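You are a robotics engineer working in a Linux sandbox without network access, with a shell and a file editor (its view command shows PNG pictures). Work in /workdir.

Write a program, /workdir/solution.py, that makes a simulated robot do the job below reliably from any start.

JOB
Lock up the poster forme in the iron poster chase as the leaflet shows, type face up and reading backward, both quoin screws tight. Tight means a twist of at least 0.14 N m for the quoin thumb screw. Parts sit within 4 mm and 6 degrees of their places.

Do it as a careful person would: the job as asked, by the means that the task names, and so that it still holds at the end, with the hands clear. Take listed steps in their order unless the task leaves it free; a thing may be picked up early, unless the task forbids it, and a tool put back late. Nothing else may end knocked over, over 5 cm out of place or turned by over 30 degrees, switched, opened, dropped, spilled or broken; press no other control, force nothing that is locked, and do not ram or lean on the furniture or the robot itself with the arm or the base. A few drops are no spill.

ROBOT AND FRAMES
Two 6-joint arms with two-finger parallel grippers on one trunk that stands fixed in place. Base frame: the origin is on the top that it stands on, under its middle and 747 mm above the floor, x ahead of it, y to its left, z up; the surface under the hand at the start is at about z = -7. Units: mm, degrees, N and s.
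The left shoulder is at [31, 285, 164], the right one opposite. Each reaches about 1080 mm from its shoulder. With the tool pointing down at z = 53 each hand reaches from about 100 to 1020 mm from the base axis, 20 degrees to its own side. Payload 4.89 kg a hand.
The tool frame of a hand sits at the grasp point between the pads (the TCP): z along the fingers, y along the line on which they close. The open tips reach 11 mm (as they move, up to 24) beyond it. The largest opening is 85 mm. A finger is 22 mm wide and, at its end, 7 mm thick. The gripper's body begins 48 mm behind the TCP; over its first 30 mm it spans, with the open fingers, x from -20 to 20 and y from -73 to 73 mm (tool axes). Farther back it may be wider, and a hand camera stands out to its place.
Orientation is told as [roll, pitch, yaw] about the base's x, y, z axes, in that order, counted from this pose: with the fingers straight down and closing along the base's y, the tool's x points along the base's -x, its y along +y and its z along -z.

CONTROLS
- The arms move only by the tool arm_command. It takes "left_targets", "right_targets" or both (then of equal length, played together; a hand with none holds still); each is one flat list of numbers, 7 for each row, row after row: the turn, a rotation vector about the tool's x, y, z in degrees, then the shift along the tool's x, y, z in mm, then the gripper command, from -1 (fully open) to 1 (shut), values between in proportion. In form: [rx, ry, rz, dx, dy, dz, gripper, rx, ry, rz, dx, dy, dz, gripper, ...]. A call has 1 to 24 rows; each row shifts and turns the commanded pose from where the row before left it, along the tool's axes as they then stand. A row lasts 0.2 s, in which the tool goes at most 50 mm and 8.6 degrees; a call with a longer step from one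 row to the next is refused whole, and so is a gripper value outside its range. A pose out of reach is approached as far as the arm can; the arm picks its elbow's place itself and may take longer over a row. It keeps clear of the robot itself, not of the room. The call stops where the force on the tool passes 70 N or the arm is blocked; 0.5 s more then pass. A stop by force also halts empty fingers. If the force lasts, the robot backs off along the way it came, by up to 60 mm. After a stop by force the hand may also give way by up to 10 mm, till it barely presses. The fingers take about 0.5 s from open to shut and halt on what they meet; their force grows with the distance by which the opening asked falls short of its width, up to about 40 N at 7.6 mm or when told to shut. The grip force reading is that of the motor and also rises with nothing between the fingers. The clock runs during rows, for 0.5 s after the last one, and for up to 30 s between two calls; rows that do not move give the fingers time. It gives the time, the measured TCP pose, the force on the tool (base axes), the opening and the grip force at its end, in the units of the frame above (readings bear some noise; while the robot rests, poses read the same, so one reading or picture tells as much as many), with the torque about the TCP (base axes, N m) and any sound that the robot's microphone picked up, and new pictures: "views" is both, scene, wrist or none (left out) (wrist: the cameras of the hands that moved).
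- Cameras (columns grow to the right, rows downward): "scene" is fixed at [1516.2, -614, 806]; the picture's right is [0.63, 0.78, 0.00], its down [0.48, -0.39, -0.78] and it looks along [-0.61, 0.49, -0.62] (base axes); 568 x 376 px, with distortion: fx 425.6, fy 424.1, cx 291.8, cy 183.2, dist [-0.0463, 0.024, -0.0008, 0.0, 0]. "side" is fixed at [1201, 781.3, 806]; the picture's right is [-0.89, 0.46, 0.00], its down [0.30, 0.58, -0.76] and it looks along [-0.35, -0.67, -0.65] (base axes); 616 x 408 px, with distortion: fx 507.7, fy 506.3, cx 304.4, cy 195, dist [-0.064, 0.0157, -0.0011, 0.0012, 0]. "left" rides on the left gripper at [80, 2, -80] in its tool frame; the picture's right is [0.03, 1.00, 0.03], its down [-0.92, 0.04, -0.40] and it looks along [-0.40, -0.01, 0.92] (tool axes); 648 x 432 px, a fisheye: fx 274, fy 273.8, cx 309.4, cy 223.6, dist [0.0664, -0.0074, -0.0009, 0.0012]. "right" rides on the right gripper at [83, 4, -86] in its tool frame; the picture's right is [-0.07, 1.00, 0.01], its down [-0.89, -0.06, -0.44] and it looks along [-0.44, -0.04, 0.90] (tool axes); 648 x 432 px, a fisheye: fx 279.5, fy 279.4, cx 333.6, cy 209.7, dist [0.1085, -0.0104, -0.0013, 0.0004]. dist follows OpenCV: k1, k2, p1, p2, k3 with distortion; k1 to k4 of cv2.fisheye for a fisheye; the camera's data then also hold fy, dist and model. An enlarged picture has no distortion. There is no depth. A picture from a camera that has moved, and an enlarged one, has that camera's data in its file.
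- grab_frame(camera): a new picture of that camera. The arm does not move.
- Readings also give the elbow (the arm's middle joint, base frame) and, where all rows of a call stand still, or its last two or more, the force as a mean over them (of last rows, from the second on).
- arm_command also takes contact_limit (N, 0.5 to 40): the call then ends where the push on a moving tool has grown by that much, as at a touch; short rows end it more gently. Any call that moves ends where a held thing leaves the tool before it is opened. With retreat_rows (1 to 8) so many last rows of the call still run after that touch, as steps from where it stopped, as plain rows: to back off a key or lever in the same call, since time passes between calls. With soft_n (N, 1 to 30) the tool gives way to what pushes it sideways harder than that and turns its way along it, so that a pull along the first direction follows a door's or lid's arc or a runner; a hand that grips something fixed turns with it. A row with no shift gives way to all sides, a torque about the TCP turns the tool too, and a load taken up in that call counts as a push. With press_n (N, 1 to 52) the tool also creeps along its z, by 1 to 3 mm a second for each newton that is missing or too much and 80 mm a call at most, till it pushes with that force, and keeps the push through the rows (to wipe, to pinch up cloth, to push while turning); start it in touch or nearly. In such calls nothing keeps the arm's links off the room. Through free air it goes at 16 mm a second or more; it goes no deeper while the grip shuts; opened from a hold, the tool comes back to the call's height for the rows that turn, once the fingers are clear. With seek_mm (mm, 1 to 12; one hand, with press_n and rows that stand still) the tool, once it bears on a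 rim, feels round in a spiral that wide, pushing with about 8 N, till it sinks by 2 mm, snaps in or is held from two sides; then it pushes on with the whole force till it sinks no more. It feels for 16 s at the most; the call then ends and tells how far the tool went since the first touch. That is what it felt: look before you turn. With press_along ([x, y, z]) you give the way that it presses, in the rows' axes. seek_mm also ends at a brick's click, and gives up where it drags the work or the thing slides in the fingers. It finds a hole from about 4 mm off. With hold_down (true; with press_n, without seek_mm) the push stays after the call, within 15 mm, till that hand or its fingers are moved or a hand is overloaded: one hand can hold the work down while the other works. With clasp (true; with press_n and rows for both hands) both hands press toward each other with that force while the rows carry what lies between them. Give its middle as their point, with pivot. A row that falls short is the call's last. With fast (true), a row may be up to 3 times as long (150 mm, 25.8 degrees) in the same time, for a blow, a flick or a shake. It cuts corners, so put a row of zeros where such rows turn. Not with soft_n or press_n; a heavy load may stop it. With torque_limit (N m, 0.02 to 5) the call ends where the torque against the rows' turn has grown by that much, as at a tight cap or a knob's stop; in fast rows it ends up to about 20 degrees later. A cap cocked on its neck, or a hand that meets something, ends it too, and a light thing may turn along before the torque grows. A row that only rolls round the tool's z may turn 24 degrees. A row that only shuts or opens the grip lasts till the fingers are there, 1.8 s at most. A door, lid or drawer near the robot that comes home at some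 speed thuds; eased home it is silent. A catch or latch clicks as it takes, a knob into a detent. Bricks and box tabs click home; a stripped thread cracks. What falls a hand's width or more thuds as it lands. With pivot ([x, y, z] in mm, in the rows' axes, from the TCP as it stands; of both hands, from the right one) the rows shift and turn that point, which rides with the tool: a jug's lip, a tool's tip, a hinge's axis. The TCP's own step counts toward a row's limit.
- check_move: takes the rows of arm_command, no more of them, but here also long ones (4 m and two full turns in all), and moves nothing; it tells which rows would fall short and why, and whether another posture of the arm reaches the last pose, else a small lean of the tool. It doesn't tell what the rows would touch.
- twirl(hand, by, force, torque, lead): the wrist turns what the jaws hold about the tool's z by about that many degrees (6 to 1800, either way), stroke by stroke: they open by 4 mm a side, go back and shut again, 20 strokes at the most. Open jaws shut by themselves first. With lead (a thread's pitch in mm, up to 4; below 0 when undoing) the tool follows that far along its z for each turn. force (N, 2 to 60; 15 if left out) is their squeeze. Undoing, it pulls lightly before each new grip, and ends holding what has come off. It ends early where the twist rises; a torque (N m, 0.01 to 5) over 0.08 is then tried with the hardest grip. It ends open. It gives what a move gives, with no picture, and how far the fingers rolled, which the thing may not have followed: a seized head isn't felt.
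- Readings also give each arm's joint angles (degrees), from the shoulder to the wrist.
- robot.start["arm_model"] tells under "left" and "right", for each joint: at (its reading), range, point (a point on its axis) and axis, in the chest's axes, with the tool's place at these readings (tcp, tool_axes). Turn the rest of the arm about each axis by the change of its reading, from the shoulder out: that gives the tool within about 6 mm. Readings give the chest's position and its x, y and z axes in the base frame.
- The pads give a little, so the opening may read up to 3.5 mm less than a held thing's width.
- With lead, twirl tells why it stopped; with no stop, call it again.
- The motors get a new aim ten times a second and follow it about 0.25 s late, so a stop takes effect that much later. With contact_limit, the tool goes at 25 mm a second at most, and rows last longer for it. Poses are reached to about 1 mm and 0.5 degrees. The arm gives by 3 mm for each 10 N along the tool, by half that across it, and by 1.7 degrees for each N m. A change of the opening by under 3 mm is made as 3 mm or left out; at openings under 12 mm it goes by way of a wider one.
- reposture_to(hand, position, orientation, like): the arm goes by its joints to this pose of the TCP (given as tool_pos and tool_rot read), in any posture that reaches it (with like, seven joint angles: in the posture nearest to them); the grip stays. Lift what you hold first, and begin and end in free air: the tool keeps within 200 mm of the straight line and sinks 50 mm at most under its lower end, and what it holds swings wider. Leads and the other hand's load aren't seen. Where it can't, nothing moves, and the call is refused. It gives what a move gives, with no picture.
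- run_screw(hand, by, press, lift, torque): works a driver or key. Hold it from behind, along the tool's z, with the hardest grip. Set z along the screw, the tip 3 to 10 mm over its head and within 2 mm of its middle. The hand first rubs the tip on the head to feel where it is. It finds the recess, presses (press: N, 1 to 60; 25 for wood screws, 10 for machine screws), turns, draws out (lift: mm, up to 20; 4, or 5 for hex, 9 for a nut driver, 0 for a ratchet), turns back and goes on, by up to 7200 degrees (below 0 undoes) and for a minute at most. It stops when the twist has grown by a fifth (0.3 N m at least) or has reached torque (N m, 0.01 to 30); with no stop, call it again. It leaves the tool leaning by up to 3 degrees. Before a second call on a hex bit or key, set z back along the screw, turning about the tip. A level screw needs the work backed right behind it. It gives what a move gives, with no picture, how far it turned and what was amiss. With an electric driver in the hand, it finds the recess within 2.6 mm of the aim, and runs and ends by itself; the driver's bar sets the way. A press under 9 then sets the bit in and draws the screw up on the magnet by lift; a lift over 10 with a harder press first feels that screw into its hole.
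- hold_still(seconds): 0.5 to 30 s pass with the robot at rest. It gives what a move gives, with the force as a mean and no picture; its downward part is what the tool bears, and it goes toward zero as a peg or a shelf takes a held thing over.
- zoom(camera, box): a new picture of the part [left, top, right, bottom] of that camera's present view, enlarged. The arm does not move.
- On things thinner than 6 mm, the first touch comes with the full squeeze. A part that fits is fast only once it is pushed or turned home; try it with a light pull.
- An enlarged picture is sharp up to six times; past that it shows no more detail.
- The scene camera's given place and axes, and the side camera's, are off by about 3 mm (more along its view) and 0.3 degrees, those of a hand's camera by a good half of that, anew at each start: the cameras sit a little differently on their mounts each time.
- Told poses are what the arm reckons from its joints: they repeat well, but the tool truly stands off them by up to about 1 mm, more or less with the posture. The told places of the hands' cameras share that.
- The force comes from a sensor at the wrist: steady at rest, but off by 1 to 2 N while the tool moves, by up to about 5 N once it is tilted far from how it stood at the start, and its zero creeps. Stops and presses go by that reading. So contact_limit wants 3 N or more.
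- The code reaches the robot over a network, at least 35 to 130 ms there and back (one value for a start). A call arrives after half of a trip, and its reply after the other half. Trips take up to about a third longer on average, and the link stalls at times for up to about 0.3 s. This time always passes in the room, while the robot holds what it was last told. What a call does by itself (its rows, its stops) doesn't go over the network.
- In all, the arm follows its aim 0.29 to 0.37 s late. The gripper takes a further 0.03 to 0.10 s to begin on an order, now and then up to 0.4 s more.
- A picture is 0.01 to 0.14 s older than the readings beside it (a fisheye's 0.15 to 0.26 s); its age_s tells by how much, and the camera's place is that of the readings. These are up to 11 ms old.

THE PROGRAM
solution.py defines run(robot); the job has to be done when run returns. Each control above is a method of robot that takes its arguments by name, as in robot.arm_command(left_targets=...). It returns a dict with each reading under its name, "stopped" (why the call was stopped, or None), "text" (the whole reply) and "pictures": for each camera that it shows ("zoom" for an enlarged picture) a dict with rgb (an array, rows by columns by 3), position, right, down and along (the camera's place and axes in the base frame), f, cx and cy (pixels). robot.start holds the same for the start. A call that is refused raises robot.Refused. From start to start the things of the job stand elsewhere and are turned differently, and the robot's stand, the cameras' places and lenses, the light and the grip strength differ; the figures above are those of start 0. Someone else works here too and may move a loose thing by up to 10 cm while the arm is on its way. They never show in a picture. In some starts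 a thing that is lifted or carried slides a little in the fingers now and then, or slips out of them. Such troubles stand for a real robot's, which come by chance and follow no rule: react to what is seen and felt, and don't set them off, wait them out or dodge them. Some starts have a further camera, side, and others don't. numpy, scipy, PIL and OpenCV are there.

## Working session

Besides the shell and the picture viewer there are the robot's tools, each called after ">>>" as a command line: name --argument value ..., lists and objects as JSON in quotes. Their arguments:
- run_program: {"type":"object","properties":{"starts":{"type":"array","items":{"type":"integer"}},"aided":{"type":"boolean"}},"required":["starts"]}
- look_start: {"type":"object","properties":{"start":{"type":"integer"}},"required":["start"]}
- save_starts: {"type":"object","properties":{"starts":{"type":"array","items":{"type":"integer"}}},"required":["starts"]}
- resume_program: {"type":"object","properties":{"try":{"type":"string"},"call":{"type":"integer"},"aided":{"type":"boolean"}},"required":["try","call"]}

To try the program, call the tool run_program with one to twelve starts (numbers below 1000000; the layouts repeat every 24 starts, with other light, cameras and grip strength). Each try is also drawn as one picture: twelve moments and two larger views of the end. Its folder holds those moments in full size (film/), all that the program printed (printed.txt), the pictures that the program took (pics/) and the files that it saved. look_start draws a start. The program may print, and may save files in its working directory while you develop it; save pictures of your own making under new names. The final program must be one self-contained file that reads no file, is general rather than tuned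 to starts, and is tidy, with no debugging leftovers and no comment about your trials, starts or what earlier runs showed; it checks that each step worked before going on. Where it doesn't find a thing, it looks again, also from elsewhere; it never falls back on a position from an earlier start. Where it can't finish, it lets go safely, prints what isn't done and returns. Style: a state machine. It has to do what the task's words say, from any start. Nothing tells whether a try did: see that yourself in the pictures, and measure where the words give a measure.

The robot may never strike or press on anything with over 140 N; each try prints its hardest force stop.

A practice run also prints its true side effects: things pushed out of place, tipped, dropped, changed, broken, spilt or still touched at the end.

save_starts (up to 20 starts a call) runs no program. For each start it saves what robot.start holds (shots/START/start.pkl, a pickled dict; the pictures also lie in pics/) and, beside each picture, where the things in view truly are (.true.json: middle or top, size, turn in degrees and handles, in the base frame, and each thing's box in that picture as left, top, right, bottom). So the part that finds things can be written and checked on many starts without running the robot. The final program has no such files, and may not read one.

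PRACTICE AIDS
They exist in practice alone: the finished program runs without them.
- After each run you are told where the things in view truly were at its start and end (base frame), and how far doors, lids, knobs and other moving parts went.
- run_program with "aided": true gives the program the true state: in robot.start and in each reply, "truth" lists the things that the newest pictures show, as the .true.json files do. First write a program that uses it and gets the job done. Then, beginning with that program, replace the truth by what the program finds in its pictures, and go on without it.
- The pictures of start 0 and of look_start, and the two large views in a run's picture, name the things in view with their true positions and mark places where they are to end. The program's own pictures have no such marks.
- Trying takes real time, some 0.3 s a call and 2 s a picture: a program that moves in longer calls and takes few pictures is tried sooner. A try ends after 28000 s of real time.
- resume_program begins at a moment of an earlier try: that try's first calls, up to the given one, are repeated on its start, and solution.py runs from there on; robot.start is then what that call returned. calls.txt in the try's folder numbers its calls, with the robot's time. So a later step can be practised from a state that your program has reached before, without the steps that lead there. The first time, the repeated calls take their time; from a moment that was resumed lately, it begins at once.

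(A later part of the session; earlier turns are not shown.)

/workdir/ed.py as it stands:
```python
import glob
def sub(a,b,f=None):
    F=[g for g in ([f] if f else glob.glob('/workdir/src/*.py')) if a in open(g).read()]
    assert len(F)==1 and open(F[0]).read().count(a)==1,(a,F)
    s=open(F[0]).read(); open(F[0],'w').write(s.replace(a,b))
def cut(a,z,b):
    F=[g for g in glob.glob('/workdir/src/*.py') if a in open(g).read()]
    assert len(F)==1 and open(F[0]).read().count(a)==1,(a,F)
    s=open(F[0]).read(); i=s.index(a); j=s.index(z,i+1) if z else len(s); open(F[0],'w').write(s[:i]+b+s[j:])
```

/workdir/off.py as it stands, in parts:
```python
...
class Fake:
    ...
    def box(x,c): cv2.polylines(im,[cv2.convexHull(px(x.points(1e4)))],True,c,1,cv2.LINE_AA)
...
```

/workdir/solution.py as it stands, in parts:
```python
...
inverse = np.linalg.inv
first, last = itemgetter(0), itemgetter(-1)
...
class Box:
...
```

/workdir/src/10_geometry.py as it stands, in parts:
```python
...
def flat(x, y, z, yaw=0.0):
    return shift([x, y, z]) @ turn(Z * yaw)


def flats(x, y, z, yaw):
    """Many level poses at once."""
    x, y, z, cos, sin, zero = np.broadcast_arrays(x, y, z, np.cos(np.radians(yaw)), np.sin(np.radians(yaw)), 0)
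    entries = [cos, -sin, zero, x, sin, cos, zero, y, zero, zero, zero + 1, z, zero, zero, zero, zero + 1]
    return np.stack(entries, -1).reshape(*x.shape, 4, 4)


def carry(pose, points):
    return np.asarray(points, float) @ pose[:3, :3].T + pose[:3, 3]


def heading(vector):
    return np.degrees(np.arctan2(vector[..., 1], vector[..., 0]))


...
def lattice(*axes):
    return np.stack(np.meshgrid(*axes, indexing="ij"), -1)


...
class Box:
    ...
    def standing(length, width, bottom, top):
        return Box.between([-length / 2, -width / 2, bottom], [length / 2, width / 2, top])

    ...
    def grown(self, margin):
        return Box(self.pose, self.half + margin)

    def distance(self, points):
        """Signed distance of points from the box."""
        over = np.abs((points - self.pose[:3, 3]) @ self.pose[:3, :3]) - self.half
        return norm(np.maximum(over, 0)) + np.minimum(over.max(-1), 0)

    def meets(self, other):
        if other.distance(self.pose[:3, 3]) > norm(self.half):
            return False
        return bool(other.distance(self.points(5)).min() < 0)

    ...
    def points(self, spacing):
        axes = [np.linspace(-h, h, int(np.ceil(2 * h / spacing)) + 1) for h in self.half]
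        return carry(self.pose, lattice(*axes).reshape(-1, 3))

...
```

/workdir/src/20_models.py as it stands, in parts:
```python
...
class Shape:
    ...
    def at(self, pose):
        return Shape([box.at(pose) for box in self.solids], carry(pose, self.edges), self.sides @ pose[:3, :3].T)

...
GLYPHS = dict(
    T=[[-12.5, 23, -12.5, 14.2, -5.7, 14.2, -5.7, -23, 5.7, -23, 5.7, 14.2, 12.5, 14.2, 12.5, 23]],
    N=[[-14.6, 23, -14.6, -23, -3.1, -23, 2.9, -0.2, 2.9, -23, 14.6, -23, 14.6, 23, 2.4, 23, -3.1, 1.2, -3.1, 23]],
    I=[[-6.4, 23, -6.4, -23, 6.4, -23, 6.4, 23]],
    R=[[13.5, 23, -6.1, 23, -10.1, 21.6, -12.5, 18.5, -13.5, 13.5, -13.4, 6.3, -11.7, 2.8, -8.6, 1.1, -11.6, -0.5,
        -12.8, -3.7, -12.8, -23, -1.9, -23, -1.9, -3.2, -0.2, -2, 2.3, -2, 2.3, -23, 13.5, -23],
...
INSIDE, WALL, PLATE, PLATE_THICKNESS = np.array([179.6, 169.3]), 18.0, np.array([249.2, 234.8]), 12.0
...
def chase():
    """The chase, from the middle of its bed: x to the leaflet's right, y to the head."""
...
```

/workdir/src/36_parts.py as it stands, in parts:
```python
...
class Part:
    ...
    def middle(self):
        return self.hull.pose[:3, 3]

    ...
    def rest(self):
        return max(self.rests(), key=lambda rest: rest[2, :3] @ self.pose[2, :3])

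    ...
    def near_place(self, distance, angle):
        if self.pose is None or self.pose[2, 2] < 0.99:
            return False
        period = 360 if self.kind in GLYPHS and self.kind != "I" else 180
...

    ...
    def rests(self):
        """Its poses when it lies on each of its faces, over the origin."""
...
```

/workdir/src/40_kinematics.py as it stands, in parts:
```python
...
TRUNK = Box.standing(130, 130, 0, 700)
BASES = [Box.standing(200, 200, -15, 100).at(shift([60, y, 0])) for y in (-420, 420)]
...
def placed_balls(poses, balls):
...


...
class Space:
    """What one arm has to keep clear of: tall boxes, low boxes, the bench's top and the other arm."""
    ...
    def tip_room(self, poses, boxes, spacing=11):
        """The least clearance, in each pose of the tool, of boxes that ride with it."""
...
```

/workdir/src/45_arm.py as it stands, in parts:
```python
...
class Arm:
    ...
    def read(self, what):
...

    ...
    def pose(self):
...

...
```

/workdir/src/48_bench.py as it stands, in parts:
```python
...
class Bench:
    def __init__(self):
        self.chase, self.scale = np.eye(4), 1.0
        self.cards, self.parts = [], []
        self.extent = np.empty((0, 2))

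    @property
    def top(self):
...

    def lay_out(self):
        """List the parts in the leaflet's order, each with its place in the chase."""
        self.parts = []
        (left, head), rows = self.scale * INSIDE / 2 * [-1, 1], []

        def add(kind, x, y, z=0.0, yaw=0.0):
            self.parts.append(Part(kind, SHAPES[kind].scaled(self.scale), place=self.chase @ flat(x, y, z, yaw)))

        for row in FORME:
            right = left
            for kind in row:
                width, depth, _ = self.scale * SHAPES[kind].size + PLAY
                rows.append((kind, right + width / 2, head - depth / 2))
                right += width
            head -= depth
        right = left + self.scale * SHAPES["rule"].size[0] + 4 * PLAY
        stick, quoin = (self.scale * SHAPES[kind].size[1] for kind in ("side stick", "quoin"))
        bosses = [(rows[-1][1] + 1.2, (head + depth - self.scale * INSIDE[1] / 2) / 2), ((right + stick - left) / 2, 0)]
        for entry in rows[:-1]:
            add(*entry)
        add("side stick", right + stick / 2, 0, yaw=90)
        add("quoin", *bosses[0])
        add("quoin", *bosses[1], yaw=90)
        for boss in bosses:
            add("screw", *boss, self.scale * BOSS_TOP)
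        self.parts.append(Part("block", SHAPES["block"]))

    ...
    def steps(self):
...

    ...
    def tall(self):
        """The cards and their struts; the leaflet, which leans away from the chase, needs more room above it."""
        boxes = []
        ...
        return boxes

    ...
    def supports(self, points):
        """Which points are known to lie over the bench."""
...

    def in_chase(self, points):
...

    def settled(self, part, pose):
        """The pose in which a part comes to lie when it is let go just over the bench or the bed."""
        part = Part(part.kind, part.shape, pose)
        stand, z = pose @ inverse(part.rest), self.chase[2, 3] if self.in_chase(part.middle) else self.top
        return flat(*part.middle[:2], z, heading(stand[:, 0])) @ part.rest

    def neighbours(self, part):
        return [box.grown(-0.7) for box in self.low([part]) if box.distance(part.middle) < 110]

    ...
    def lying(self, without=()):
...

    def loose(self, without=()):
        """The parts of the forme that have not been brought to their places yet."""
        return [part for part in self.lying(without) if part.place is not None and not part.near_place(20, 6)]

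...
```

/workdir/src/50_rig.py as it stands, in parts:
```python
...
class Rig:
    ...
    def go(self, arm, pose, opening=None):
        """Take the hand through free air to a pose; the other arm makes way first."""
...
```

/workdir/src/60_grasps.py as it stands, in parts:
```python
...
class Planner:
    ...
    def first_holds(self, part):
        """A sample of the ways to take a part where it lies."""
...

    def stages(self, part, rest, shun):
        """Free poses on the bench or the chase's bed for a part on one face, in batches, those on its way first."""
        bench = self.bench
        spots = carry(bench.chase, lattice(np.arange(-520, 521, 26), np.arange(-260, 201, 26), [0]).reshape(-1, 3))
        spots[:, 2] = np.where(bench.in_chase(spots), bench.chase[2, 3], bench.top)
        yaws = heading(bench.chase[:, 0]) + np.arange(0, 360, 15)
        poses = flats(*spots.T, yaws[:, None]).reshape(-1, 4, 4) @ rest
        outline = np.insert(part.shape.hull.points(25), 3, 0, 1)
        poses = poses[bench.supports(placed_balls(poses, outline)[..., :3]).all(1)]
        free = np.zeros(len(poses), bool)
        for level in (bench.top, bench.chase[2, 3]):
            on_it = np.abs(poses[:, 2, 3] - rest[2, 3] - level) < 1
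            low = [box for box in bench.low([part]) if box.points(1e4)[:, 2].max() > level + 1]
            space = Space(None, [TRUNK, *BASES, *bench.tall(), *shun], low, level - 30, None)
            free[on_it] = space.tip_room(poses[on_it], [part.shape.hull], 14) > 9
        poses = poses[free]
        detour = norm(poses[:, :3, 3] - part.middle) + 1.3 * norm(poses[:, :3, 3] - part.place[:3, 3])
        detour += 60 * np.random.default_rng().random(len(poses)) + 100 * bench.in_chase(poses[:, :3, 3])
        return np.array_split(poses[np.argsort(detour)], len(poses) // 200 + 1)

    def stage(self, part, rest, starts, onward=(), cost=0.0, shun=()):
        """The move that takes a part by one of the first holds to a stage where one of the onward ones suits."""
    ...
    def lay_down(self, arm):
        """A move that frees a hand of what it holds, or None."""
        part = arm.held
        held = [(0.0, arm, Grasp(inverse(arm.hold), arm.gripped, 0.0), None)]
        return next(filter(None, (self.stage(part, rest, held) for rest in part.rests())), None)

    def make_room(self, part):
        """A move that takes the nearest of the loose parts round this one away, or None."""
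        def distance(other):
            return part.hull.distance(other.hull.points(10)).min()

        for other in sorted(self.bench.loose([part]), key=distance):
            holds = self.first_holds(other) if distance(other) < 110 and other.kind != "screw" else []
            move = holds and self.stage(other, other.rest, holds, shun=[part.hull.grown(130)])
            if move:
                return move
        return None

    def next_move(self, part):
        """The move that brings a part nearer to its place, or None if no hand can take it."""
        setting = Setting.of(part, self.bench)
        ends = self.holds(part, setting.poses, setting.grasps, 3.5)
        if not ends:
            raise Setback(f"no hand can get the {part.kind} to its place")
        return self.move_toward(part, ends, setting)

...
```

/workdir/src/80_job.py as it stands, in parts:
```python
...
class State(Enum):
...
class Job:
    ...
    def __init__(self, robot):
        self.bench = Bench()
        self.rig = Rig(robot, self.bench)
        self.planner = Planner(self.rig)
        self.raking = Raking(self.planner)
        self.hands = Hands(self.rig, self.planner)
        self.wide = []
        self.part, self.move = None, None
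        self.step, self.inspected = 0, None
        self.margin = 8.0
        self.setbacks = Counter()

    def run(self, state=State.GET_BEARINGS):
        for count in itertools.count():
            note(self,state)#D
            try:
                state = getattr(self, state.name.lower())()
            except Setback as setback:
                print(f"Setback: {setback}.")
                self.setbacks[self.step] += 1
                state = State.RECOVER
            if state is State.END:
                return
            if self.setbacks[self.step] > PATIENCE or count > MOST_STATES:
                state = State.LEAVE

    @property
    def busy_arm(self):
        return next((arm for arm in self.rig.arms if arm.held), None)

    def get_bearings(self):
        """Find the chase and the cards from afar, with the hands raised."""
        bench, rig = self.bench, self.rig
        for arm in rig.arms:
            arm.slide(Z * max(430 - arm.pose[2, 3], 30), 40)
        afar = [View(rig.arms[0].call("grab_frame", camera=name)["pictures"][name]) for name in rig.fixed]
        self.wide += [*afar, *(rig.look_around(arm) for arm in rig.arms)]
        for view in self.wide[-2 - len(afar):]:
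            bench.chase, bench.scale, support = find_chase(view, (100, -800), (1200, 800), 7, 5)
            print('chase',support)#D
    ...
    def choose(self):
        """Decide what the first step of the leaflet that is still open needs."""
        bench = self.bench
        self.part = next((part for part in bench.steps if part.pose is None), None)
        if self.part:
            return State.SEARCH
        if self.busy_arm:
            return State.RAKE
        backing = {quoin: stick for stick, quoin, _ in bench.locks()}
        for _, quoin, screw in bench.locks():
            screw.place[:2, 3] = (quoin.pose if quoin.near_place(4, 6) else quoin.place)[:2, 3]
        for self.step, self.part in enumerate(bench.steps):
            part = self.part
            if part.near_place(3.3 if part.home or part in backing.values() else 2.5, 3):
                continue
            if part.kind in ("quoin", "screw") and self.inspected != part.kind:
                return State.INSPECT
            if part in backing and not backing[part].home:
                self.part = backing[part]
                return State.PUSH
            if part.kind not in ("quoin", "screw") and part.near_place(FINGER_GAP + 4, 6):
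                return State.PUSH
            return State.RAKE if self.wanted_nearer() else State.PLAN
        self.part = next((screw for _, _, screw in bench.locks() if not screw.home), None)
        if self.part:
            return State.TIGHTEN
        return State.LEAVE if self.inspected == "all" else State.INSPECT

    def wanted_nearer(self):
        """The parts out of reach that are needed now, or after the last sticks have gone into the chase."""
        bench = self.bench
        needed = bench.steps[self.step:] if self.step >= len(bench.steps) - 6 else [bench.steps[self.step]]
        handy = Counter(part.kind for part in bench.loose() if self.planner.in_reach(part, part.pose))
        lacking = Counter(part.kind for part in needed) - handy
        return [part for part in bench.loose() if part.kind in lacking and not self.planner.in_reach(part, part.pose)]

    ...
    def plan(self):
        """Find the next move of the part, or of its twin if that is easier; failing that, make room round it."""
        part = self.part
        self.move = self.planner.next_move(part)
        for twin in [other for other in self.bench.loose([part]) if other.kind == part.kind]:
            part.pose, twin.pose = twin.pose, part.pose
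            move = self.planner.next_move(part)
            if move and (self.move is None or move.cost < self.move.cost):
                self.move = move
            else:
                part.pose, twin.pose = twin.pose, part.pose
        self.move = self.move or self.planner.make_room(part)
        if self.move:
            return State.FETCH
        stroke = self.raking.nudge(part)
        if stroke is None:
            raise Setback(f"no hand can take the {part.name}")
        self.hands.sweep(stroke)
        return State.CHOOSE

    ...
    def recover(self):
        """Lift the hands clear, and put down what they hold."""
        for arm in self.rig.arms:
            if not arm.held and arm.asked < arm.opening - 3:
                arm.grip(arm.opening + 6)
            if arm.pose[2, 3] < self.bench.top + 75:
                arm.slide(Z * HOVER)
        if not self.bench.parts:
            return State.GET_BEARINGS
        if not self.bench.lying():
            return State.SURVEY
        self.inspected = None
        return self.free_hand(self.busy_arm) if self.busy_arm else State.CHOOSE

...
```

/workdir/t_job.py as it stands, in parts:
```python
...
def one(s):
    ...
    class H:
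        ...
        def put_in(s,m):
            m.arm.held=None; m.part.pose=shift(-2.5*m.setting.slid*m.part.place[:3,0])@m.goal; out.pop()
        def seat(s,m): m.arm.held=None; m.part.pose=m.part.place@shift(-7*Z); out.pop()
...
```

```bash
cd /workdir && cat > e.py <<'E'
from ed import *
sub('''        return [part for part in self.lying(without) if part.place is not None and not part.near_place(20, 6)]''','''        done = [part for part in self.parts[:self.step + 1] if part.near_place(20, 6)]
        return [part for part in self.lying([*without, *done]) if part.place is not None]''')
sub('''        self.extent = np.empty((0, 2))
''','''        self.extent = np.empty((0, 2))
        self.step = 0  # the index of the first part that is not in its place
''')
s=open('src/80_job.py').read().replace('self.step, self.inspected = 0, None','self.inspected = None').replace('for self.step, self.part','for bench.step, self.part').replace('bench.steps[self.step','bench.steps[bench.step').replace('if self.step >=','if bench.step >=').replace('self.step]','self.bench.step]'); open('src/80_job.py','w').write(s)
cut('''    def settled(self, part, pose):''','''    def neighbours''','''    def ground(self, points):
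        """The height of the bench, the chase's bed or the type that is set, under each point."""
        heights = np.where(self.in_chase(points), self.chase[2, 3], self.top)
        for part in self.lying(self.parts[self.step:]):
            if part.kind in (*GLYPHS, "rule"):
                over = part.hull.grown(1e3 * Z).distance(points) < 2
                heights = np.where(over, part.pose[2, 3] + part.shape.size[2], heights)
        return heights

    def settled(self, part, pose):
        """The pose in which a part comes to lie when it is let go."""
        part = Part(part.kind, part.shape, pose)
        stand = pose @ inverse(part.rest)
        return flat(*part.middle[:2], self.ground(part.middle), heading(stand[:, 0])) @ part.rest

''')
cut('''    def stages(self, part, rest, shun):''','''        detour = norm''','''    def stages(self, part, rest, shun):
        """Free poses on the bench or in the chase for a part on one face, in batches, those on its way first."""
        bench = self.bench
        spots = carry(bench.chase, lattice(np.arange(-520, 521, 26), np.arange(-260, 201, 26), [0]).reshape(-1, 3))
        spots[:, 2] = bench.ground(spots)
        yaws = heading(bench.chase[:, 0]) + np.arange(0, 360, 15)
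        poses = flats(*spots.T, yaws[:, None]).reshape(-1, 4, 4) @ rest
        levels, hull = poses[:, 2, 3] - rest[2, 3], part.shape.hull
        cores = placed_balls(poses, np.insert(Box(hull.pose, hull.half * 0.6).points(25), 3, 0, 1))[..., :3]
        free = (bench.supports(cores) & (np.abs(bench.ground(cores) - levels[:, None]) < 1)).all(1)
        for level in set(np.rint(levels[free])):
            on_it = free & (np.rint(levels) == level)
            low = [box for box in bench.low([part]) if box.points(1e4)[:, 2].max() > level + 1.5]
            space = Space(None, [TRUNK, *BASES, *bench.tall(), *shun], low, level - 30, None)
            free[on_it] = space.tip_room(poses[on_it], [hull], 14) > 9
        poses = poses[free]
''')
sub('''100 * bench.in_chase(poses[:, :3, 3])''','''8 * levels[free]''')
sub('''        return next(filter(None, (self.stage(part, rest, held) for rest in part.rests())), None)''','''        moves = (self.stage(part, rest, held, shun=shun) for rest in part.rests() for shun in ([self.bench.plate], []))
        return next(filter(None, moves), None)

    def clear_away(self, part, shun=()):
        """A move that takes a part to the open bench, off the boxes to shun; None if there is none."""
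        holds = self.first_holds(part)
        return self.stage(part, part.rest, holds, shun=[self.bench.plate, *shun]) if holds else None''')
cut('''        for other in sorted(self.bench.loose([part]), key=distance):''','''    def next_move''','''        others = [other for other in self.bench.loose([part]) if distance(other) < 110 and other.kind != "screw"]
        moves = (self.clear_away(other, [part.hull.grown(130)]) for other in sorted(others, key=distance))
        return next(filter(None, moves), None)

''')
sub('''    def lay_out(self):''','''    @property
    def plate(self):
        """The room over the chase's plate."""
        return Box.standing(*self.scale * PLATE, -PLATE_THICKNESS, 60).at(self.chase)

    def lay_out(self):''')
cut('''        part = self.part
        self.move = self.planner.next_move(part)''','''            part.pose, twin.pose = twin.pose, part.pose
            move =''','''        part, others = self.part, self.bench.loose([self.part])
        for stray in (other for other in others if self.bench.plate.meets(other.hull.grown(-9))):
            self.move = self.planner.clear_away(stray)
            if self.move:
                return State.FETCH
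        self.move = self.planner.next_move(part)
        for twin in (other for other in others if other.kind == part.kind and not self.bench.in_chase(part.middle)):
''')
E
python e.py; sed -i 's/m.part.pose=shift(-2.5\*m.setting.slid\*m.part.place\[:3,0\])@m.goal/m.part.pose=b.settled(m.part,shift(-2.5*m.setting.slid*m.part.place[:3,0])@m.goal)/' t_job.py
export OMP_NUM_THREADS=1 OPENBLAS_NUM_THREADS=1; time timeout 1500 python t_job.py > t_job.txt 2>&1; cat t_job.txt
```

```text
Still running in the background as job /tmp/bash_jobs.1000/e463c25c36f9 (pid 5268).
```

```bash
cd /workdir && cat /tmp/bash_jobs.1000/e463c25c36f9/rc 2>/dev/null; cat t_job.txt | tail -120; wc -l src/*.py
```

```text
0
1 ok 30 A:r_ be:r (qu90)_ si:r_
2 ok 39 ru:l_ S:r_ be:r (qu119) (qu76)_ be:l_ si:l_ qu:r_ sc:l_
3 ok 39 be:lb ru:l_ A:r_ si:r (qu47) (qu62) (qu97)_ be:l_ si:l_ sc:l_
0 ok 138 be:lb si:lb si:r (I22) (I26) (I10) (I10) (I25)_ I:r_ si:r_ si:r (R99) (R22) (P96)_ R:r_ ru:l_ si:r (P36)_ P:lb E:r_ be:l~_ qu:l_ sc:l_ sc:l_ sc:l_ sc:l_
4 ok 40 be:r_ N:rb I:r~_ ru:l_ si:l_ si:r (L51)_ L:r_ (qu25) be:l_ si:r_ qu:l_
6 ok 24 be:lb be:l (R112) (ru64) (si125) (qu79)_ E:r_
5 ok 61 ru:l~_ be:l (E87)_ E:r_ be:lb be:r (A60) (A97)b S:r_ si:l_ qu:l_
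7 ok 56 P:r_ ru:l_ L:r_ si:l (qu14)_ si:l_ si:r (qu33) (qu8) (qu21) (qu41)_ be:l~b qu:r_ qu:r~b sc:l_
9 ok 15 qu:r~_
10 ok 17 ru:r~b si:l_ qu:l_
8 ok 72 be:lb si:rb si:r (T94) (N96) (N73) (S95)_ N:lb P:r_ be:l (qu84)_ si:r_ qu:lb qu:l_
11 ok 50 be:l_ si:l_ si:r (I73) (L107) (be61)_ I:r_ S:r_ (be33) be:l_ si:r_ qu:l~_
13 ok 55 be:lb ru:lb be:l~_ be:l (E34)_ E:r_ A:r_ si:l_
12 ok 93 be:lb be:l_ be:l (T96) (ru56) (qu44)_ T:lb R:r_ P:r_ be:l (ru23) (ru12)_ be:l (ru6)_ ru:lb si:r (E122)_ qu:l_
15 ok 14 si:r_
16 ok 32 (N6) N:r_ si:r (I86)_ be:r_ qu:l_
14 ok 46 be:lb P:r_ ru:lb si:r_ si:r (E99) (S112) (be109)_ si:r (qu24)_ si:l_ qu:l~_
17 ok 38 be:l~b I:r_ si:l~_ si:r (be123)_ be:l_ si:l_
18 ok 54 be:r_ ru:lb L:r_ qu:l (be126) (be56) (be16) (sc97)_ (be26) si:r~_
19 ok 33 be:rb si:r (I111)_ R:r_ ru:rb be:l~_
20 ok 52 be:lb si:r (R39) (ru110) (A89)_ R:r_ A:r_ si:rb si:l (be80)_ be:l_ si:l_ <NOTWIRL>
21 FAIL 78 be:l_ be:l_ be:lb si:l (I20) (I7)_ ru:lb ru:r (I82)_ si:lb si:r_ si:r (P21) (P12) (P114)_ P:r_ <Setback: there is no room to push the E.>
22 ok 51 si:l (P25)_ P:rb ru:l_ si:l_ si:r (E74)_ S:r_ be:r~_
23 ok 33 be:rb (P96) P:r_ ru:l_ (si48) si:l (be67) (sc19) (sc30)_ be:l~_
   126 src/10_geometry.py
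   142 src/20_models.py
   113 src/30_views.py
   105 src/32_search.py
    76 src/34_fixtures.py
   131 src/36_parts.py
   189 src/40_kinematics.py
   128 src/45_arm.py
   152 src/48_bench.py
   107 src/50_rig.py
   298 src/60_grasps.py
   187 src/65_raking.py
   200 src/70_skills.py
   320 src/80_job.py
  2274 total
```

```bash
cd /workdir && cat src/80_job.py src/70_skills.py
```

```text
# ----------------------------------------------------------------------------
# The job, as a state machine
# ----------------------------------------------------------------------------
PATIENCE, MOST_STATES = 9, 500


class State(Enum):
    GET_BEARINGS = auto()
    MEASURE_CHASE = auto()
    SURVEY = auto()
    CHOOSE = auto()
    SEARCH = auto()
    RAKE = auto()
    PLAN = auto()
    FETCH = auto()
    DELIVER = auto()
    PUSH = auto()
    TIGHTEN = auto()
    INSPECT = auto()
    RECOVER = auto()
    LEAVE = auto()
    END = auto()


class Job:
    """Each state is the method of its name, which returns the next state."""

    def __init__(self, robot):
        self.bench = Bench()
        self.rig = Rig(robot, self.bench)
        self.planner = Planner(self.rig)
        self.raking = Raking(self.planner)
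        self.hands = Hands(self.rig, self.planner)
        self.wide = []
        self.part, self.move = None, None
        self.inspected = None
        self.margin = 8.0
        self.setbacks = Counter()

    def run(self, state=State.GET_BEARINGS):
        for count in itertools.count():
            note(self,state)#D
            try:
                state = getattr(self, state.name.lower())()
            except Setback as setback:
                print(f"Setback: {setback}.")
                self.setbacks[self.bench.step] += 1
                state = State.RECOVER
            if state is State.END:
                return
            if self.setbacks[self.bench.step] > PATIENCE or count > MOST_STATES:
                state = State.LEAVE

    @property
    def busy_arm(self):
        return next((arm for arm in self.rig.arms if arm.held), None)

    def get_bearings(self):
        """Find the chase and the cards from afar, with the hands raised."""
        bench, rig = self.bench, self.rig
        for arm in rig.arms:
            arm.slide(Z * max(430 - arm.pose[2, 3], 30), 40)
        afar = [View(rig.arms[0].call("grab_frame", camera=name)["pictures"][name]) for name in rig.fixed]
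        self.wide += [*afar, *(rig.look_around(arm) for arm in rig.arms)]
        for view in self.wide[-2 - len(afar):]:
            bench.chase, bench.scale, support = find_chase(view, (100, -800), (1200, 800), 7, 5)
            print('chase',support)#D
            if support > 0.7:
                break
        else:
            raise Setback("the chase is not in sight")
        bench.cards = find_cards(self.wide, bench.chase, bench.top)
        return State.MEASURE_CHASE

    def feel_bed(self, arm):
        """The height of the chase's bed by this arm's readings, or None if it can't get there."""
        poses = np.array([self.bench.chase @ flat(x, y, tip_reach(0), yaw) @ DOWN
                          for x, y in ((-20, -10), (-50, -45), (55, -25)) for yaw in range(0, 360, 20)])
        space = self.rig.space(arm)
        rooms = np.min([space.arm_room(arm.linkage.postures(shift(Z * z) @ poses), 0) for z in (-5, 45)], 0)
        if rooms.max() < 10:
            return None
        effort = norm((arm.linkage.postures(poses) - arm.posture) * EFFORT)
        arm.asked = 0.0
        self.rig.go(arm, shift(Z * 45) @ poses[np.argmax(np.minimum(rooms, 25) - effort / 100)])
        arm.slide(Z * -20)
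        if not arm.feel(Z * -50, 3):
            raise Setback("the chase's bed was not felt")
        arm.slide(Z * 3)
        arm.feel(Z * -8, 3, 0.7)
        height = arm.pose[2, 3] - tip_reach(0)
        print('bed',arm.name,round(height,2),arm.force,round(self.bench.chase[2,3],1))#D
        arm.slide(Z * 50)
        arm.asked = WIDE
        return height

    def measure_chase(self):
        """Look at the empty chase from all sides and touch it; that also sets the hands' cameras right."""
        bench, views, heights = self.bench, [], {}
        for arm in self.rig.arms:
            own = []
            for distance in (290, 210, 210, 210):
                own += filter(None, [self.rig.visit(bench.chase[:3, 3], 150, distance, [arm], own)])
            if own and not views:
                spans = dict(x=14, y=14, z=12, rz=2)
                bench.chase = fit(own, CHASE.scaled(bench.scale), bench.chase, spans)[0]
            height = self.feel_bed(arm) if own else None
            if height is not None:
                heights[arm] = height
            views += own
        if not heights:
            raise Setback("the chase is out of reach")
        bench.chase[2, 3] = next(iter(heights.values()))
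        offsets = {arm: Z * (heights.get(arm, bench.chase[2, 3]) - bench.chase[2, 3]) for arm in self.rig.arms}
        bench.chase, bench.scale, support, hands = calibrate(views, bench.chase, bench.scale, offsets)
        print('calibrated',round(support,2),round(bench.scale,3),[h[1].round(1) for h in hands.values()])#D
        if support < 0.7:
            raise Setback("the chase was not seen well")
        for arm, (correction, offset) in hands.items():
            arm.correction, arm.offset = correction, offset
        bench.lay_out()
        return State.SURVEY

    def survey(self):
        """Find all the loose parts from above."""
        bench, views = self.bench, []
        for spot in ((400, -60), (0, -150), (-400, -40)):
            views += filter(None, [self.rig.visit(carry(bench.chase, [*spot, 0]), 270, 420)])
        corners = Box.between([-700, -420, 0], [700, 330, 0]).at(bench.chase).points(1e4)
        identify(Chart(views, corners.min(0), corners.max(0), 2), bench.parts, bench.top, bench.low(), ("screw", "block"))
        bench.note_extent()
        return State.CHOOSE

    def choose(self):
        """Decide what the first step of the leaflet that is still open needs."""
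        bench = self.bench
        self.part = next((part for part in bench.steps if part.pose is None), None)
        if self.part:
            return State.SEARCH
        if self.busy_arm:
            return State.RAKE
        backing = {quoin: stick for stick, quoin, _ in bench.locks()}
        for _, quoin, screw in bench.locks():
            screw.place[:2, 3] = (quoin.pose if quoin.near_place(4, 6) else quoin.place)[:2, 3]
        for bench.step, self.part in enumerate(bench.steps):
            part = self.part
            if part.near_place(3.3 if part.home or part in backing.values() else 2.5, 3):
                continue
            if part.kind in ("quoin", "screw") and self.inspected != part.kind:
                return State.INSPECT
            if part in backing and not backing[part].home:
                self.part = backing[part]
                return State.PUSH
            if part.kind not in ("quoin", "screw") and part.near_place(FINGER_GAP + 4, 6):
                return State.PUSH
            return State.RAKE if self.wanted_nearer() else State.PLAN
        self.part = next((screw for _, _, screw in bench.locks() if not screw.home), None)
        if self.part:
            return State.TIGHTEN
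        return State.LEAVE if self.inspected == "all" else State.INSPECT

    def wanted_nearer(self):
        """The parts out of reach that are needed now, or after the last sticks have gone into the chase."""
        bench = self.bench
        needed = bench.steps[bench.step:] if bench.step >= len(bench.steps) - 6 else [bench.steps[bench.step]]
        handy = Counter(part.kind for part in bench.loose() if self.planner.in_reach(part, part.pose))
        lacking = Counter(part.kind for part in needed) - handy
        return [part for part in bench.loose() if part.kind in lacking and not self.planner.in_reach(part, part.pose)]

    def search(self):
        """Look for a lost part: round the spot where it was last seen, and then all over the bench."""
        bench, part = self.bench, self.part
        spots = [carry(bench.chase, [x, y, 0]) for y in (-200, 70) for x in (-480, -240, 0, 240, 480)]
        if part.last_seen is not None:
            spots = [part.last_seen] * 2 + sorted(spots, key=lambda spot: norm(spot - part.last_seen))
        views = []
        for spot in spots:
            spot = np.array([*spot[:2], bench.top])
            view = self.rig.visit(spot, 190, 290, shun=views)
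            if view:
                views.append(view)
                bench.take_stock(view, spot, [arm.held for arm in self.rig.arms])
            if part.pose is not None:
                print('  found',f([*part.pose[:3,3],heading(part.pose[:,0])],0),f(part.pose[2,2],2))#D
                return State.CHOOSE
        self.setbacks[self.bench.step] += 3
        raise Setback(f"the {part.name} was not found")

    def rake(self):
        """Bring parts into reach, one stroke at a time; get a rake if the fingers won't do."""
        arm, wanted = self.busy_arm, self.wanted_nearer()
        if arm:
            far = [part for part in self.bench.loose([arm.held, *wanted]) if not self.planner.in_reach(part, part.pose)]
            for part in (*wanted, *far):
                stroke = self.raking.stroke(arm, part, arm.held, arm.hold, self.margin - 1.5)
                if stroke and (part in wanted or stroke.gain > 35):
                    self.hands.sweep(stroke)
                    return State.CHOOSE
            return self.free_hand(arm)
        for part in wanted:
            stroke = self.raking.nudge(part)
            if stroke:
                self.hands.sweep(stroke)
                return State.CHOOSE
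        for self.margin in (8.0, 3.0):
            moves = itertools.chain((self.raking.next_move(part, self.margin) for part in wanted),
                                    map(self.planner.make_room, wanted))
            self.move = next(filter(None, moves), None)
            if self.move:
                return State.FETCH
        self.setbacks[self.bench.step] += 3
        raise Setback(f"the {wanted[0].name} is out of reach")

    def free_hand(self, arm):
        self.move = self.planner.lay_down(arm)
        if self.move is None:
            raise Setback(f"there is nowhere to put the {arm.held.name} down")
        return State.DELIVER

    def plan(self):
        """Find the next move of the part, or of its twin if that is easier; failing that, make room round it."""
        part, others = self.part, self.bench.loose([self.part])
        for stray in (other for other in others if self.bench.plate.meets(other.hull.grown(-9))):
            self.move = self.planner.clear_away(stray)
            if self.move:
                return State.FETCH
        self.move = self.planner.next_move(part)
        for twin in (other for other in others if other.kind == part.kind and not self.bench.in_chase(part.middle)):
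            part.pose, twin.pose = twin.pose, part.pose
            move = self.planner.next_move(part)
            if move and (self.move is None or move.cost < self.move.cost):
                self.move = move
            else:
                part.pose, twin.pose = twin.pose, part.pose
        self.move = self.move or self.planner.make_room(part)
        if self.move:
            return State.FETCH
        stroke = self.raking.nudge(part)
        if stroke is None:
            raise Setback(f"no hand can take the {part.name}")
        self.hands.sweep(stroke)
        return State.CHOOSE

    def fetch(self):
        print(' ',self.move.part.kind,self.move.arm.name,f([self.move.cost,self.move.grasp.cost],0),'in' if self.move.setting else 'rake' if self.move.goal is None else 'stage')#D
        self.hands.pick(self.move.arm, self.move.part, self.move.grasp)
        return State.CHOOSE if self.move.goal is None else State.DELIVER

    def deliver(self):
        if not self.move.setting:
            self.hands.put_aside(self.move)
        elif self.move.part.kind == "screw":
            self.hands.seat(self.move)
        else:
            self.hands.put_in(self.move)
        return State.CHOOSE

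    def push(self):
        """Push the part across its row or along it; the side stick leaves the foot quoin some room at first."""
        part, ((_, foot_quoin, _), (side_stick, _, _)) = self.part, self.bench.locks()
        x, y, _ = carry(inverse(part.place), part.pose[:3, 3])
        if abs(x) > max(1.5, -y):
            self.hands.push(part, -np.sign(x) * part.place[:3, 0], 0.1 * (part is side_stick))
            part.home = False
        else:
            early = part is side_stick and not foot_quoin.near_place(4, 6)
            self.hands.push(part, part.place[:3, 1], 1.8 * early)
        return State.CHOOSE

    def tighten(self):
        self.hands.tighten(self.part)
        return State.CHOOSE

    def inspect(self):
        """Check all that lies in the chase."""
        bench, views = self.bench, []
        for _ in range(2):
            views += filter(None, [self.rig.visit(bench.chase[:3, 3], 120, 200, shun=views)])
        for part in bench.lying():
            if bench.in_chase(part.middle):
                bench.confirm(views, part, 3)
        self.inspected = self.part.kind if self.part else "all"
        return State.CHOOSE

    def recover(self):
        """Lift the hands clear, and put down what they hold."""
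        for arm in self.rig.arms:
            if not arm.held and arm.asked < arm.opening - 3:
                arm.grip(arm.opening + 6)
            if arm.pose[2, 3] < self.bench.top + 75:
                arm.slide(Z * HOVER)
        if not self.bench.parts:
            return State.GET_BEARINGS
        if not self.bench.lying():
            return State.SURVEY
        self.inspected = None
        return self.free_hand(self.busy_arm) if self.busy_arm else State.CHOOSE

    def leave(self):
        """Let go, take the hands away, and tell what is not done."""
        for arm in sorted(self.rig.arms, key=lambda one: one.pose[2, 3]):
            with suppress(Setback):
                if arm.held:
                    arm.feel(Z * (self.bench.top - arm.pose[2, 3]), 3, 4)
                    self.hands.let_go(arm, 12)
                elif arm.asked < arm.opening - 3:
                    arm.grip(arm.opening + 6)
                arm.slide(Z * HOVER)
                self.rig.go(arm, arm.linkage.poses(PARKED)[0], WIDE)
        undone = [f"the {part.name} is not in its place" for part in self.bench.steps if not part.near_place(4, 6)]
        undone += ["a screw is not tight" for part in self.bench.steps if part.kind == "screw" and not part.home]
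        if not self.bench.steps:
            undone = ["the chase was not found"]
        print(f"Not done: {'; '.join(undone)}." if undone else "The forme is locked up.")
        say(f"Not done: {undone[0]}" if undone else "locked", dict(self.setbacks))#D
        return State.END


def run(robot):
    Job(robot).run()


# ----------------------------------------------------------------------------
# Handling a part: taking it, putting it down, pushing it, screwing it tight
# ----------------------------------------------------------------------------
TIGHT, TWIST = 0.14, 0.22


class Hands:
    def __init__(self, rig, planner):
        self.rig, self.planner, self.bench = rig, planner, rig.bench

    def look_at(self, arm, part, play=5.0):
        """Find a part closely from where the hand is; if it isn't where it was, it is forgotten."""
        view = self.rig.look(arm, surroundings(part, part.pose))
        if self.bench.shows(view, part) and not self.bench.confirm([view], part, play):
            raise Setback(f"the {part.name} is not where it was")

    def pick(self, arm, part, grasp):
        self.rig.go(arm, shift(Z * HOVER) @ part.pose @ grasp.pose, min(grasp.width + 35, WIDE))
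        expected = part.pose
        self.look_at(arm, part)
        if norm(turn_between(expected, part.pose)) > 30:
            raise Setback(f"the {part.name} lies the other way round")
        spare = next((spare for spare in ((10, 7, 5) if any(grasp.lean) else (18, 12, 8, 5))
                      if self.planner.costs(arm, part, [part.pose], [grasp], spare + 1, 2)[0, 0] < np.inf), None)
        if spare is None:
            raise Setback(f"there is no room round the {part.name}")
        tool = part.pose @ grasp.pose
        arm.asked = grasp.width + spare
        arm.settle(shift(Z * (np.ptp(part.hull.points(1e3)[:, 2]) + 6)) @ tool, 0.7)
        if arm.feel_to(tool, 5, 4):
            raise Setback(f"the fingers met something beside the {part.name}")
        arm.grip(grasp.width + 3)
        arm.grip(grasp.width - 10)
        print('  grip',f([grasp.width,arm.opening,arm.read('finger_force')]),'err',f(arm.pose[:3,3]-tool[:3,3]),'F',f(arm.force),'lean',f(norm(np.array(grasp.lean,float)),0))#D
        if not -4.5 < arm.opening - grasp.width < 2 + norm(np.array(grasp.lean)) / 6:
            raise Setback(f"the jaws did not shut on the {part.name}")
        arm.held, arm.hold = part, inverse(arm.pose) @ tool @ inverse(grasp.squared.pose)
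        arm.gripped, part.home = min(arm.opening, grasp.width), False
        arm.slide(Z * HOVER, 14)
        self.study_hold(arm)

    def study_hold(self, arm):
        """See how the part lies in the jaws."""
        part, pads = arm.held, shift(Z * (tip_reach(arm.opening) - PAD_DEPTH))
        view = self.rig.look(arm, surroundings(part, arm.pose @ arm.hold), at_load=True)
        shape, tries = part.shape.at(inverse(pads) @ arm.hold), []
        for play, bonus, pitch in ((1, 0.08, 0), (3, 0, 0), (7, 0, 0), (7, -0.05, -16), (7, -0.05, 16)):
            moved = arm.pose @ pads @ turn(Y * pitch)
            fine = dict(x=0.7, y=0.7) if part.kind == "screw" else dict(x=0.7, y=0.7, ry=1, rx=1, rz=1.5)
            for spans in (dict(x=play, z=0.8 * play, ry=1.3 * play), fine):
                moved, _, support = fit([view], shape, moved, spans)
            tries.append((support + bonus, inverse(arm.pose) @ moved @ inverse(pads) @ arm.hold))
        dump('hold',view,part,arm.pose@pads,inverse(pads)@arm.hold); before=arm.hold#D
        support, hold = max(tries, key=first)
        d=inverse(pads)@hold@inverse(before)@pads; print('  hold',f(d[:3,3]),'r',f(turn_between(np.eye(4),d)),f([t[0] for t in tries],2))#D
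        if support < 0.4:
            raise Setback(f"the {part.name} lies askew in the jaws")
        arm.hold = hold

    def let_go(self, arm, spare=5.0):
        part, arm.held = arm.held, None
        part.pose = self.bench.settled(part, arm.pose @ arm.hold)
        arm.grip(arm.opening + spare)
        arm.slide(Z * HOVER, 10)

    def carry_over(self, arm, above):
        """Bring the held part to a pose in free air, allowing for how it lies in the jaws."""
        self.rig.go(arm, above @ inverse(arm.hold))
        self.study_hold(arm)
        arm.settle(above @ inverse(arm.hold))

    def lower(self, arm, goal, beyond=3.0):
        """Lower the held part until it bears; returns how far it stayed over its goal."""
        def height():
            return (arm.pose @ arm.hold)[2, 3] - goal[2, 3]

        if not arm.feel_to(shift(Z * 3) @ goal @ inverse(arm.hold), 4, 4):
            arm.feel(Z * -(height() + beyond), 3, 1.2)
        print('  lowered',f(height()),'off',f(carry(inverse(goal),(arm.pose@arm.hold)[:3,3])),'F',f(arm.force))#D
        return height()

    def put_aside(self, move):
        self.carry_over(move.arm, shift(Z * HOVER) @ move.goal)
        if self.lower(move.arm, move.goal) > 7:
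            raise Setback(f"something is in the way of the {move.part.name}")
        self.let_go(move.arm, 12)

    def put_in(self, move):
        arm, part, setting = move.arm, move.part, move.setting
        for nudge in setting.nudges:
            goal = shift(part.place[:3, :2] @ nudge) @ move.goal
            self.carry_over(arm, shift(Z * (HOVER - setting.drop)) @ goal)
            if not (arm.feel_to(goal @ inverse(arm.hold)) if setting.drop else self.lower(arm, goal) > 5):
                break
            arm.slide(Z * 20)
        else:
            raise Setback(f"the {part.name} does not go down into the chase")
        if setting.slid:
            arm.slide(Z * 1.0)
            arm.feel(part.place[:3, 0] * -(5 + nudge[0]), 3, 1.0)
            print('  slid',f(carry(inverse(part.place),(arm.pose@arm.hold)[:3,3])),'F',f(arm.force))#D
        self.let_go(arm)
        self.look_at(arm, part, 3)

    def seat(self, move):
        """Stand a screw in its boss, where it sinks as far as the thread."""
        arm, part = move.arm, move.part
        self.carry_over(arm, shift(Z * 14) @ move.goal)
        if self.lower(arm, move.goal, 10) > -5:
            arm.play([arm.pose] * 3, press_n=4, seek_mm=3, press_along=(-arm.pose[2, :3]).tolist())
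        sunk = carry(inverse(part.place), (arm.pose @ arm.hold)[:3, 3])
        print('  sunk',f(sunk))#D
        if not -11 < sunk[2] < -4.5 or norm(sunk[:2]) > 6:
            raise Setback("the screw did not enter its hole")
        self.let_go(arm, 12)
        part.pose = part.place @ shift(Z * -self.bench.scale * FREE_DEPTH)
        self.look_at(arm, part, 3)

    def tighten(self, part):
        """Run a screw down, and try it with more than the twist that counts as tight."""
        holds = self.planner.holds(part, [part.pose], head_grasps(part, range(0, 180, 15), [0]), margin=1)
        if not holds:
            raise Setback("no hand can get over the screw")
        _, arm, grasp, _ = holds[0]
        self.rig.go(arm, shift(Z * HOVER) @ part.pose @ grasp.pose, grasp.width + 25)
        self.look_at(arm, part, 3)
        aim, start = part.pose @ grasp.pose, part.pose
        arm.asked = grasp.width + 10
        arm.settle(shift(Z * 16) @ aim)
        if arm.feel_to(aim):
            raise Setback("the fingers met something beside the screw")
        for count in range(1, 7):
            reply = arm.call("twirl", hand=arm.name, by=720, torque=TWIST, lead=self.bench.scale * PITCH)
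            print('  twirl',reply['stopped'],reply.get('fingers rolled'),f((arm.pose-aim)[:3,3]),arm.opening)#D
            depth = min(2 * PITCH * count, STEM + (start - part.place)[2, 3] / self.bench.scale)
            part.pose = shift(Z * -self.bench.scale * depth) @ start
            arm.asked = grasp.width + 10
            arm.slide((part.pose @ grasp.pose - arm.pose)[:3, 3])
            if reply["stopped"] and self.bears_twist(arm, grasp.width):
                part.pose, part.home = shift(Z * (part.place[2, 3] - self.bench.scale * STEM - start[2, 3])) @ start, True
                break
        arm.slide(Z * HOVER)
        if not part.home:
            raise Setback("the screw does not come tight")

    def bears_twist(self, arm, width):
        """Whether the screw between the jaws resists a twist safely over the one that counts as tight."""
        def twist():
            return np.mean([arm.call("hold_still", seconds=0.5)[f"{arm.name}_moment"][2] for _ in range(2)])

        slack, found = twist(), 0.0
        arm.grip(width - 10)
        for _ in range(8 * (arm.opening > width - 4.5)):
            arm.play([arm.pose @ turn(Z * 2.5)])
            found = twist() - slack
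            print('  twist',f(found,3),f(arm.posture[5]),arm.opening)#D
            if found > (TIGHT + TWIST) / 2:
                break
        arm.grip(width + 10)
        return found > (TIGHT + TWIST) / 2

    def push(self, part, way, short=0.0):
        """Push a part in the chase until it bears, or until it is `short` of its place."""
        arm, pose, opening, length = self.planner.push(part, way)
        self.rig.go(arm, shift(Z * HOVER) @ pose, opening)
        arm.settle(shift(Z * 24) @ pose, 0.6)
        if arm.feel_to(pose, 4, 3):
            raise Setback(f"the fingers met something behind the {part.name}")
        start = arm.pose
        touched = arm.feel(way * (length - short if short else length + 3), 6, 1.6)
        print('  pushed',touched,'open',opening,f([length,way@(arm.pose-start)[:3,3]]),'F',f(arm.force))#D
        part.pose = shift(way * (way @ (part.place - part.pose)[:3, 3] - short)) @ part.pose
        part.home = touched or not short
        arm.slide(way * -min(way @ (arm.pose - start)[:3, 3], 7), 4)
        arm.slide(Z * HOVER)
        arm.grip(60)
        self.look_at(arm, part, 3)

    def sweep(self, stroke):
        """Make a stroke with the rake or the shut fingers; where the part has gone is then to be seen."""
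        arm, part, start = stroke.arm, stroke.part, stroke.start
        if arm.held:
            rake = start @ arm.hold
            self.carry_over(arm, shift(Z * HOVER) @ rake)
            start = rake @ inverse(arm.hold)
        else:
            self.rig.go(arm, shift(Z * HOVER) @ start, 0.0)
        expected = part.middle
        self.look_at(arm, part)
        start = shift(part.middle - expected) @ start
        if arm.feel_to(start, 3, 4):
            raise Setback(f"something is in the way beside the {part.name}")
        arm.feel(stroke.way, 10, 5)
        print('  swept',part.kind,arm.name,arm.held and arm.held.kind,f([stroke.gain,norm(stroke.way)],0),'err',f(arm.pose[:3,3]-start[:3,3]-stroke.way),'to',f([*stroke.end[:2,3],heading(stroke.end[:,0])],0))#D
        arm.slide(unit(stroke.way) * -6, 4)
        part.pose = stroke.end
        part.forget()
        arm.slide(Z * HOVER)
```

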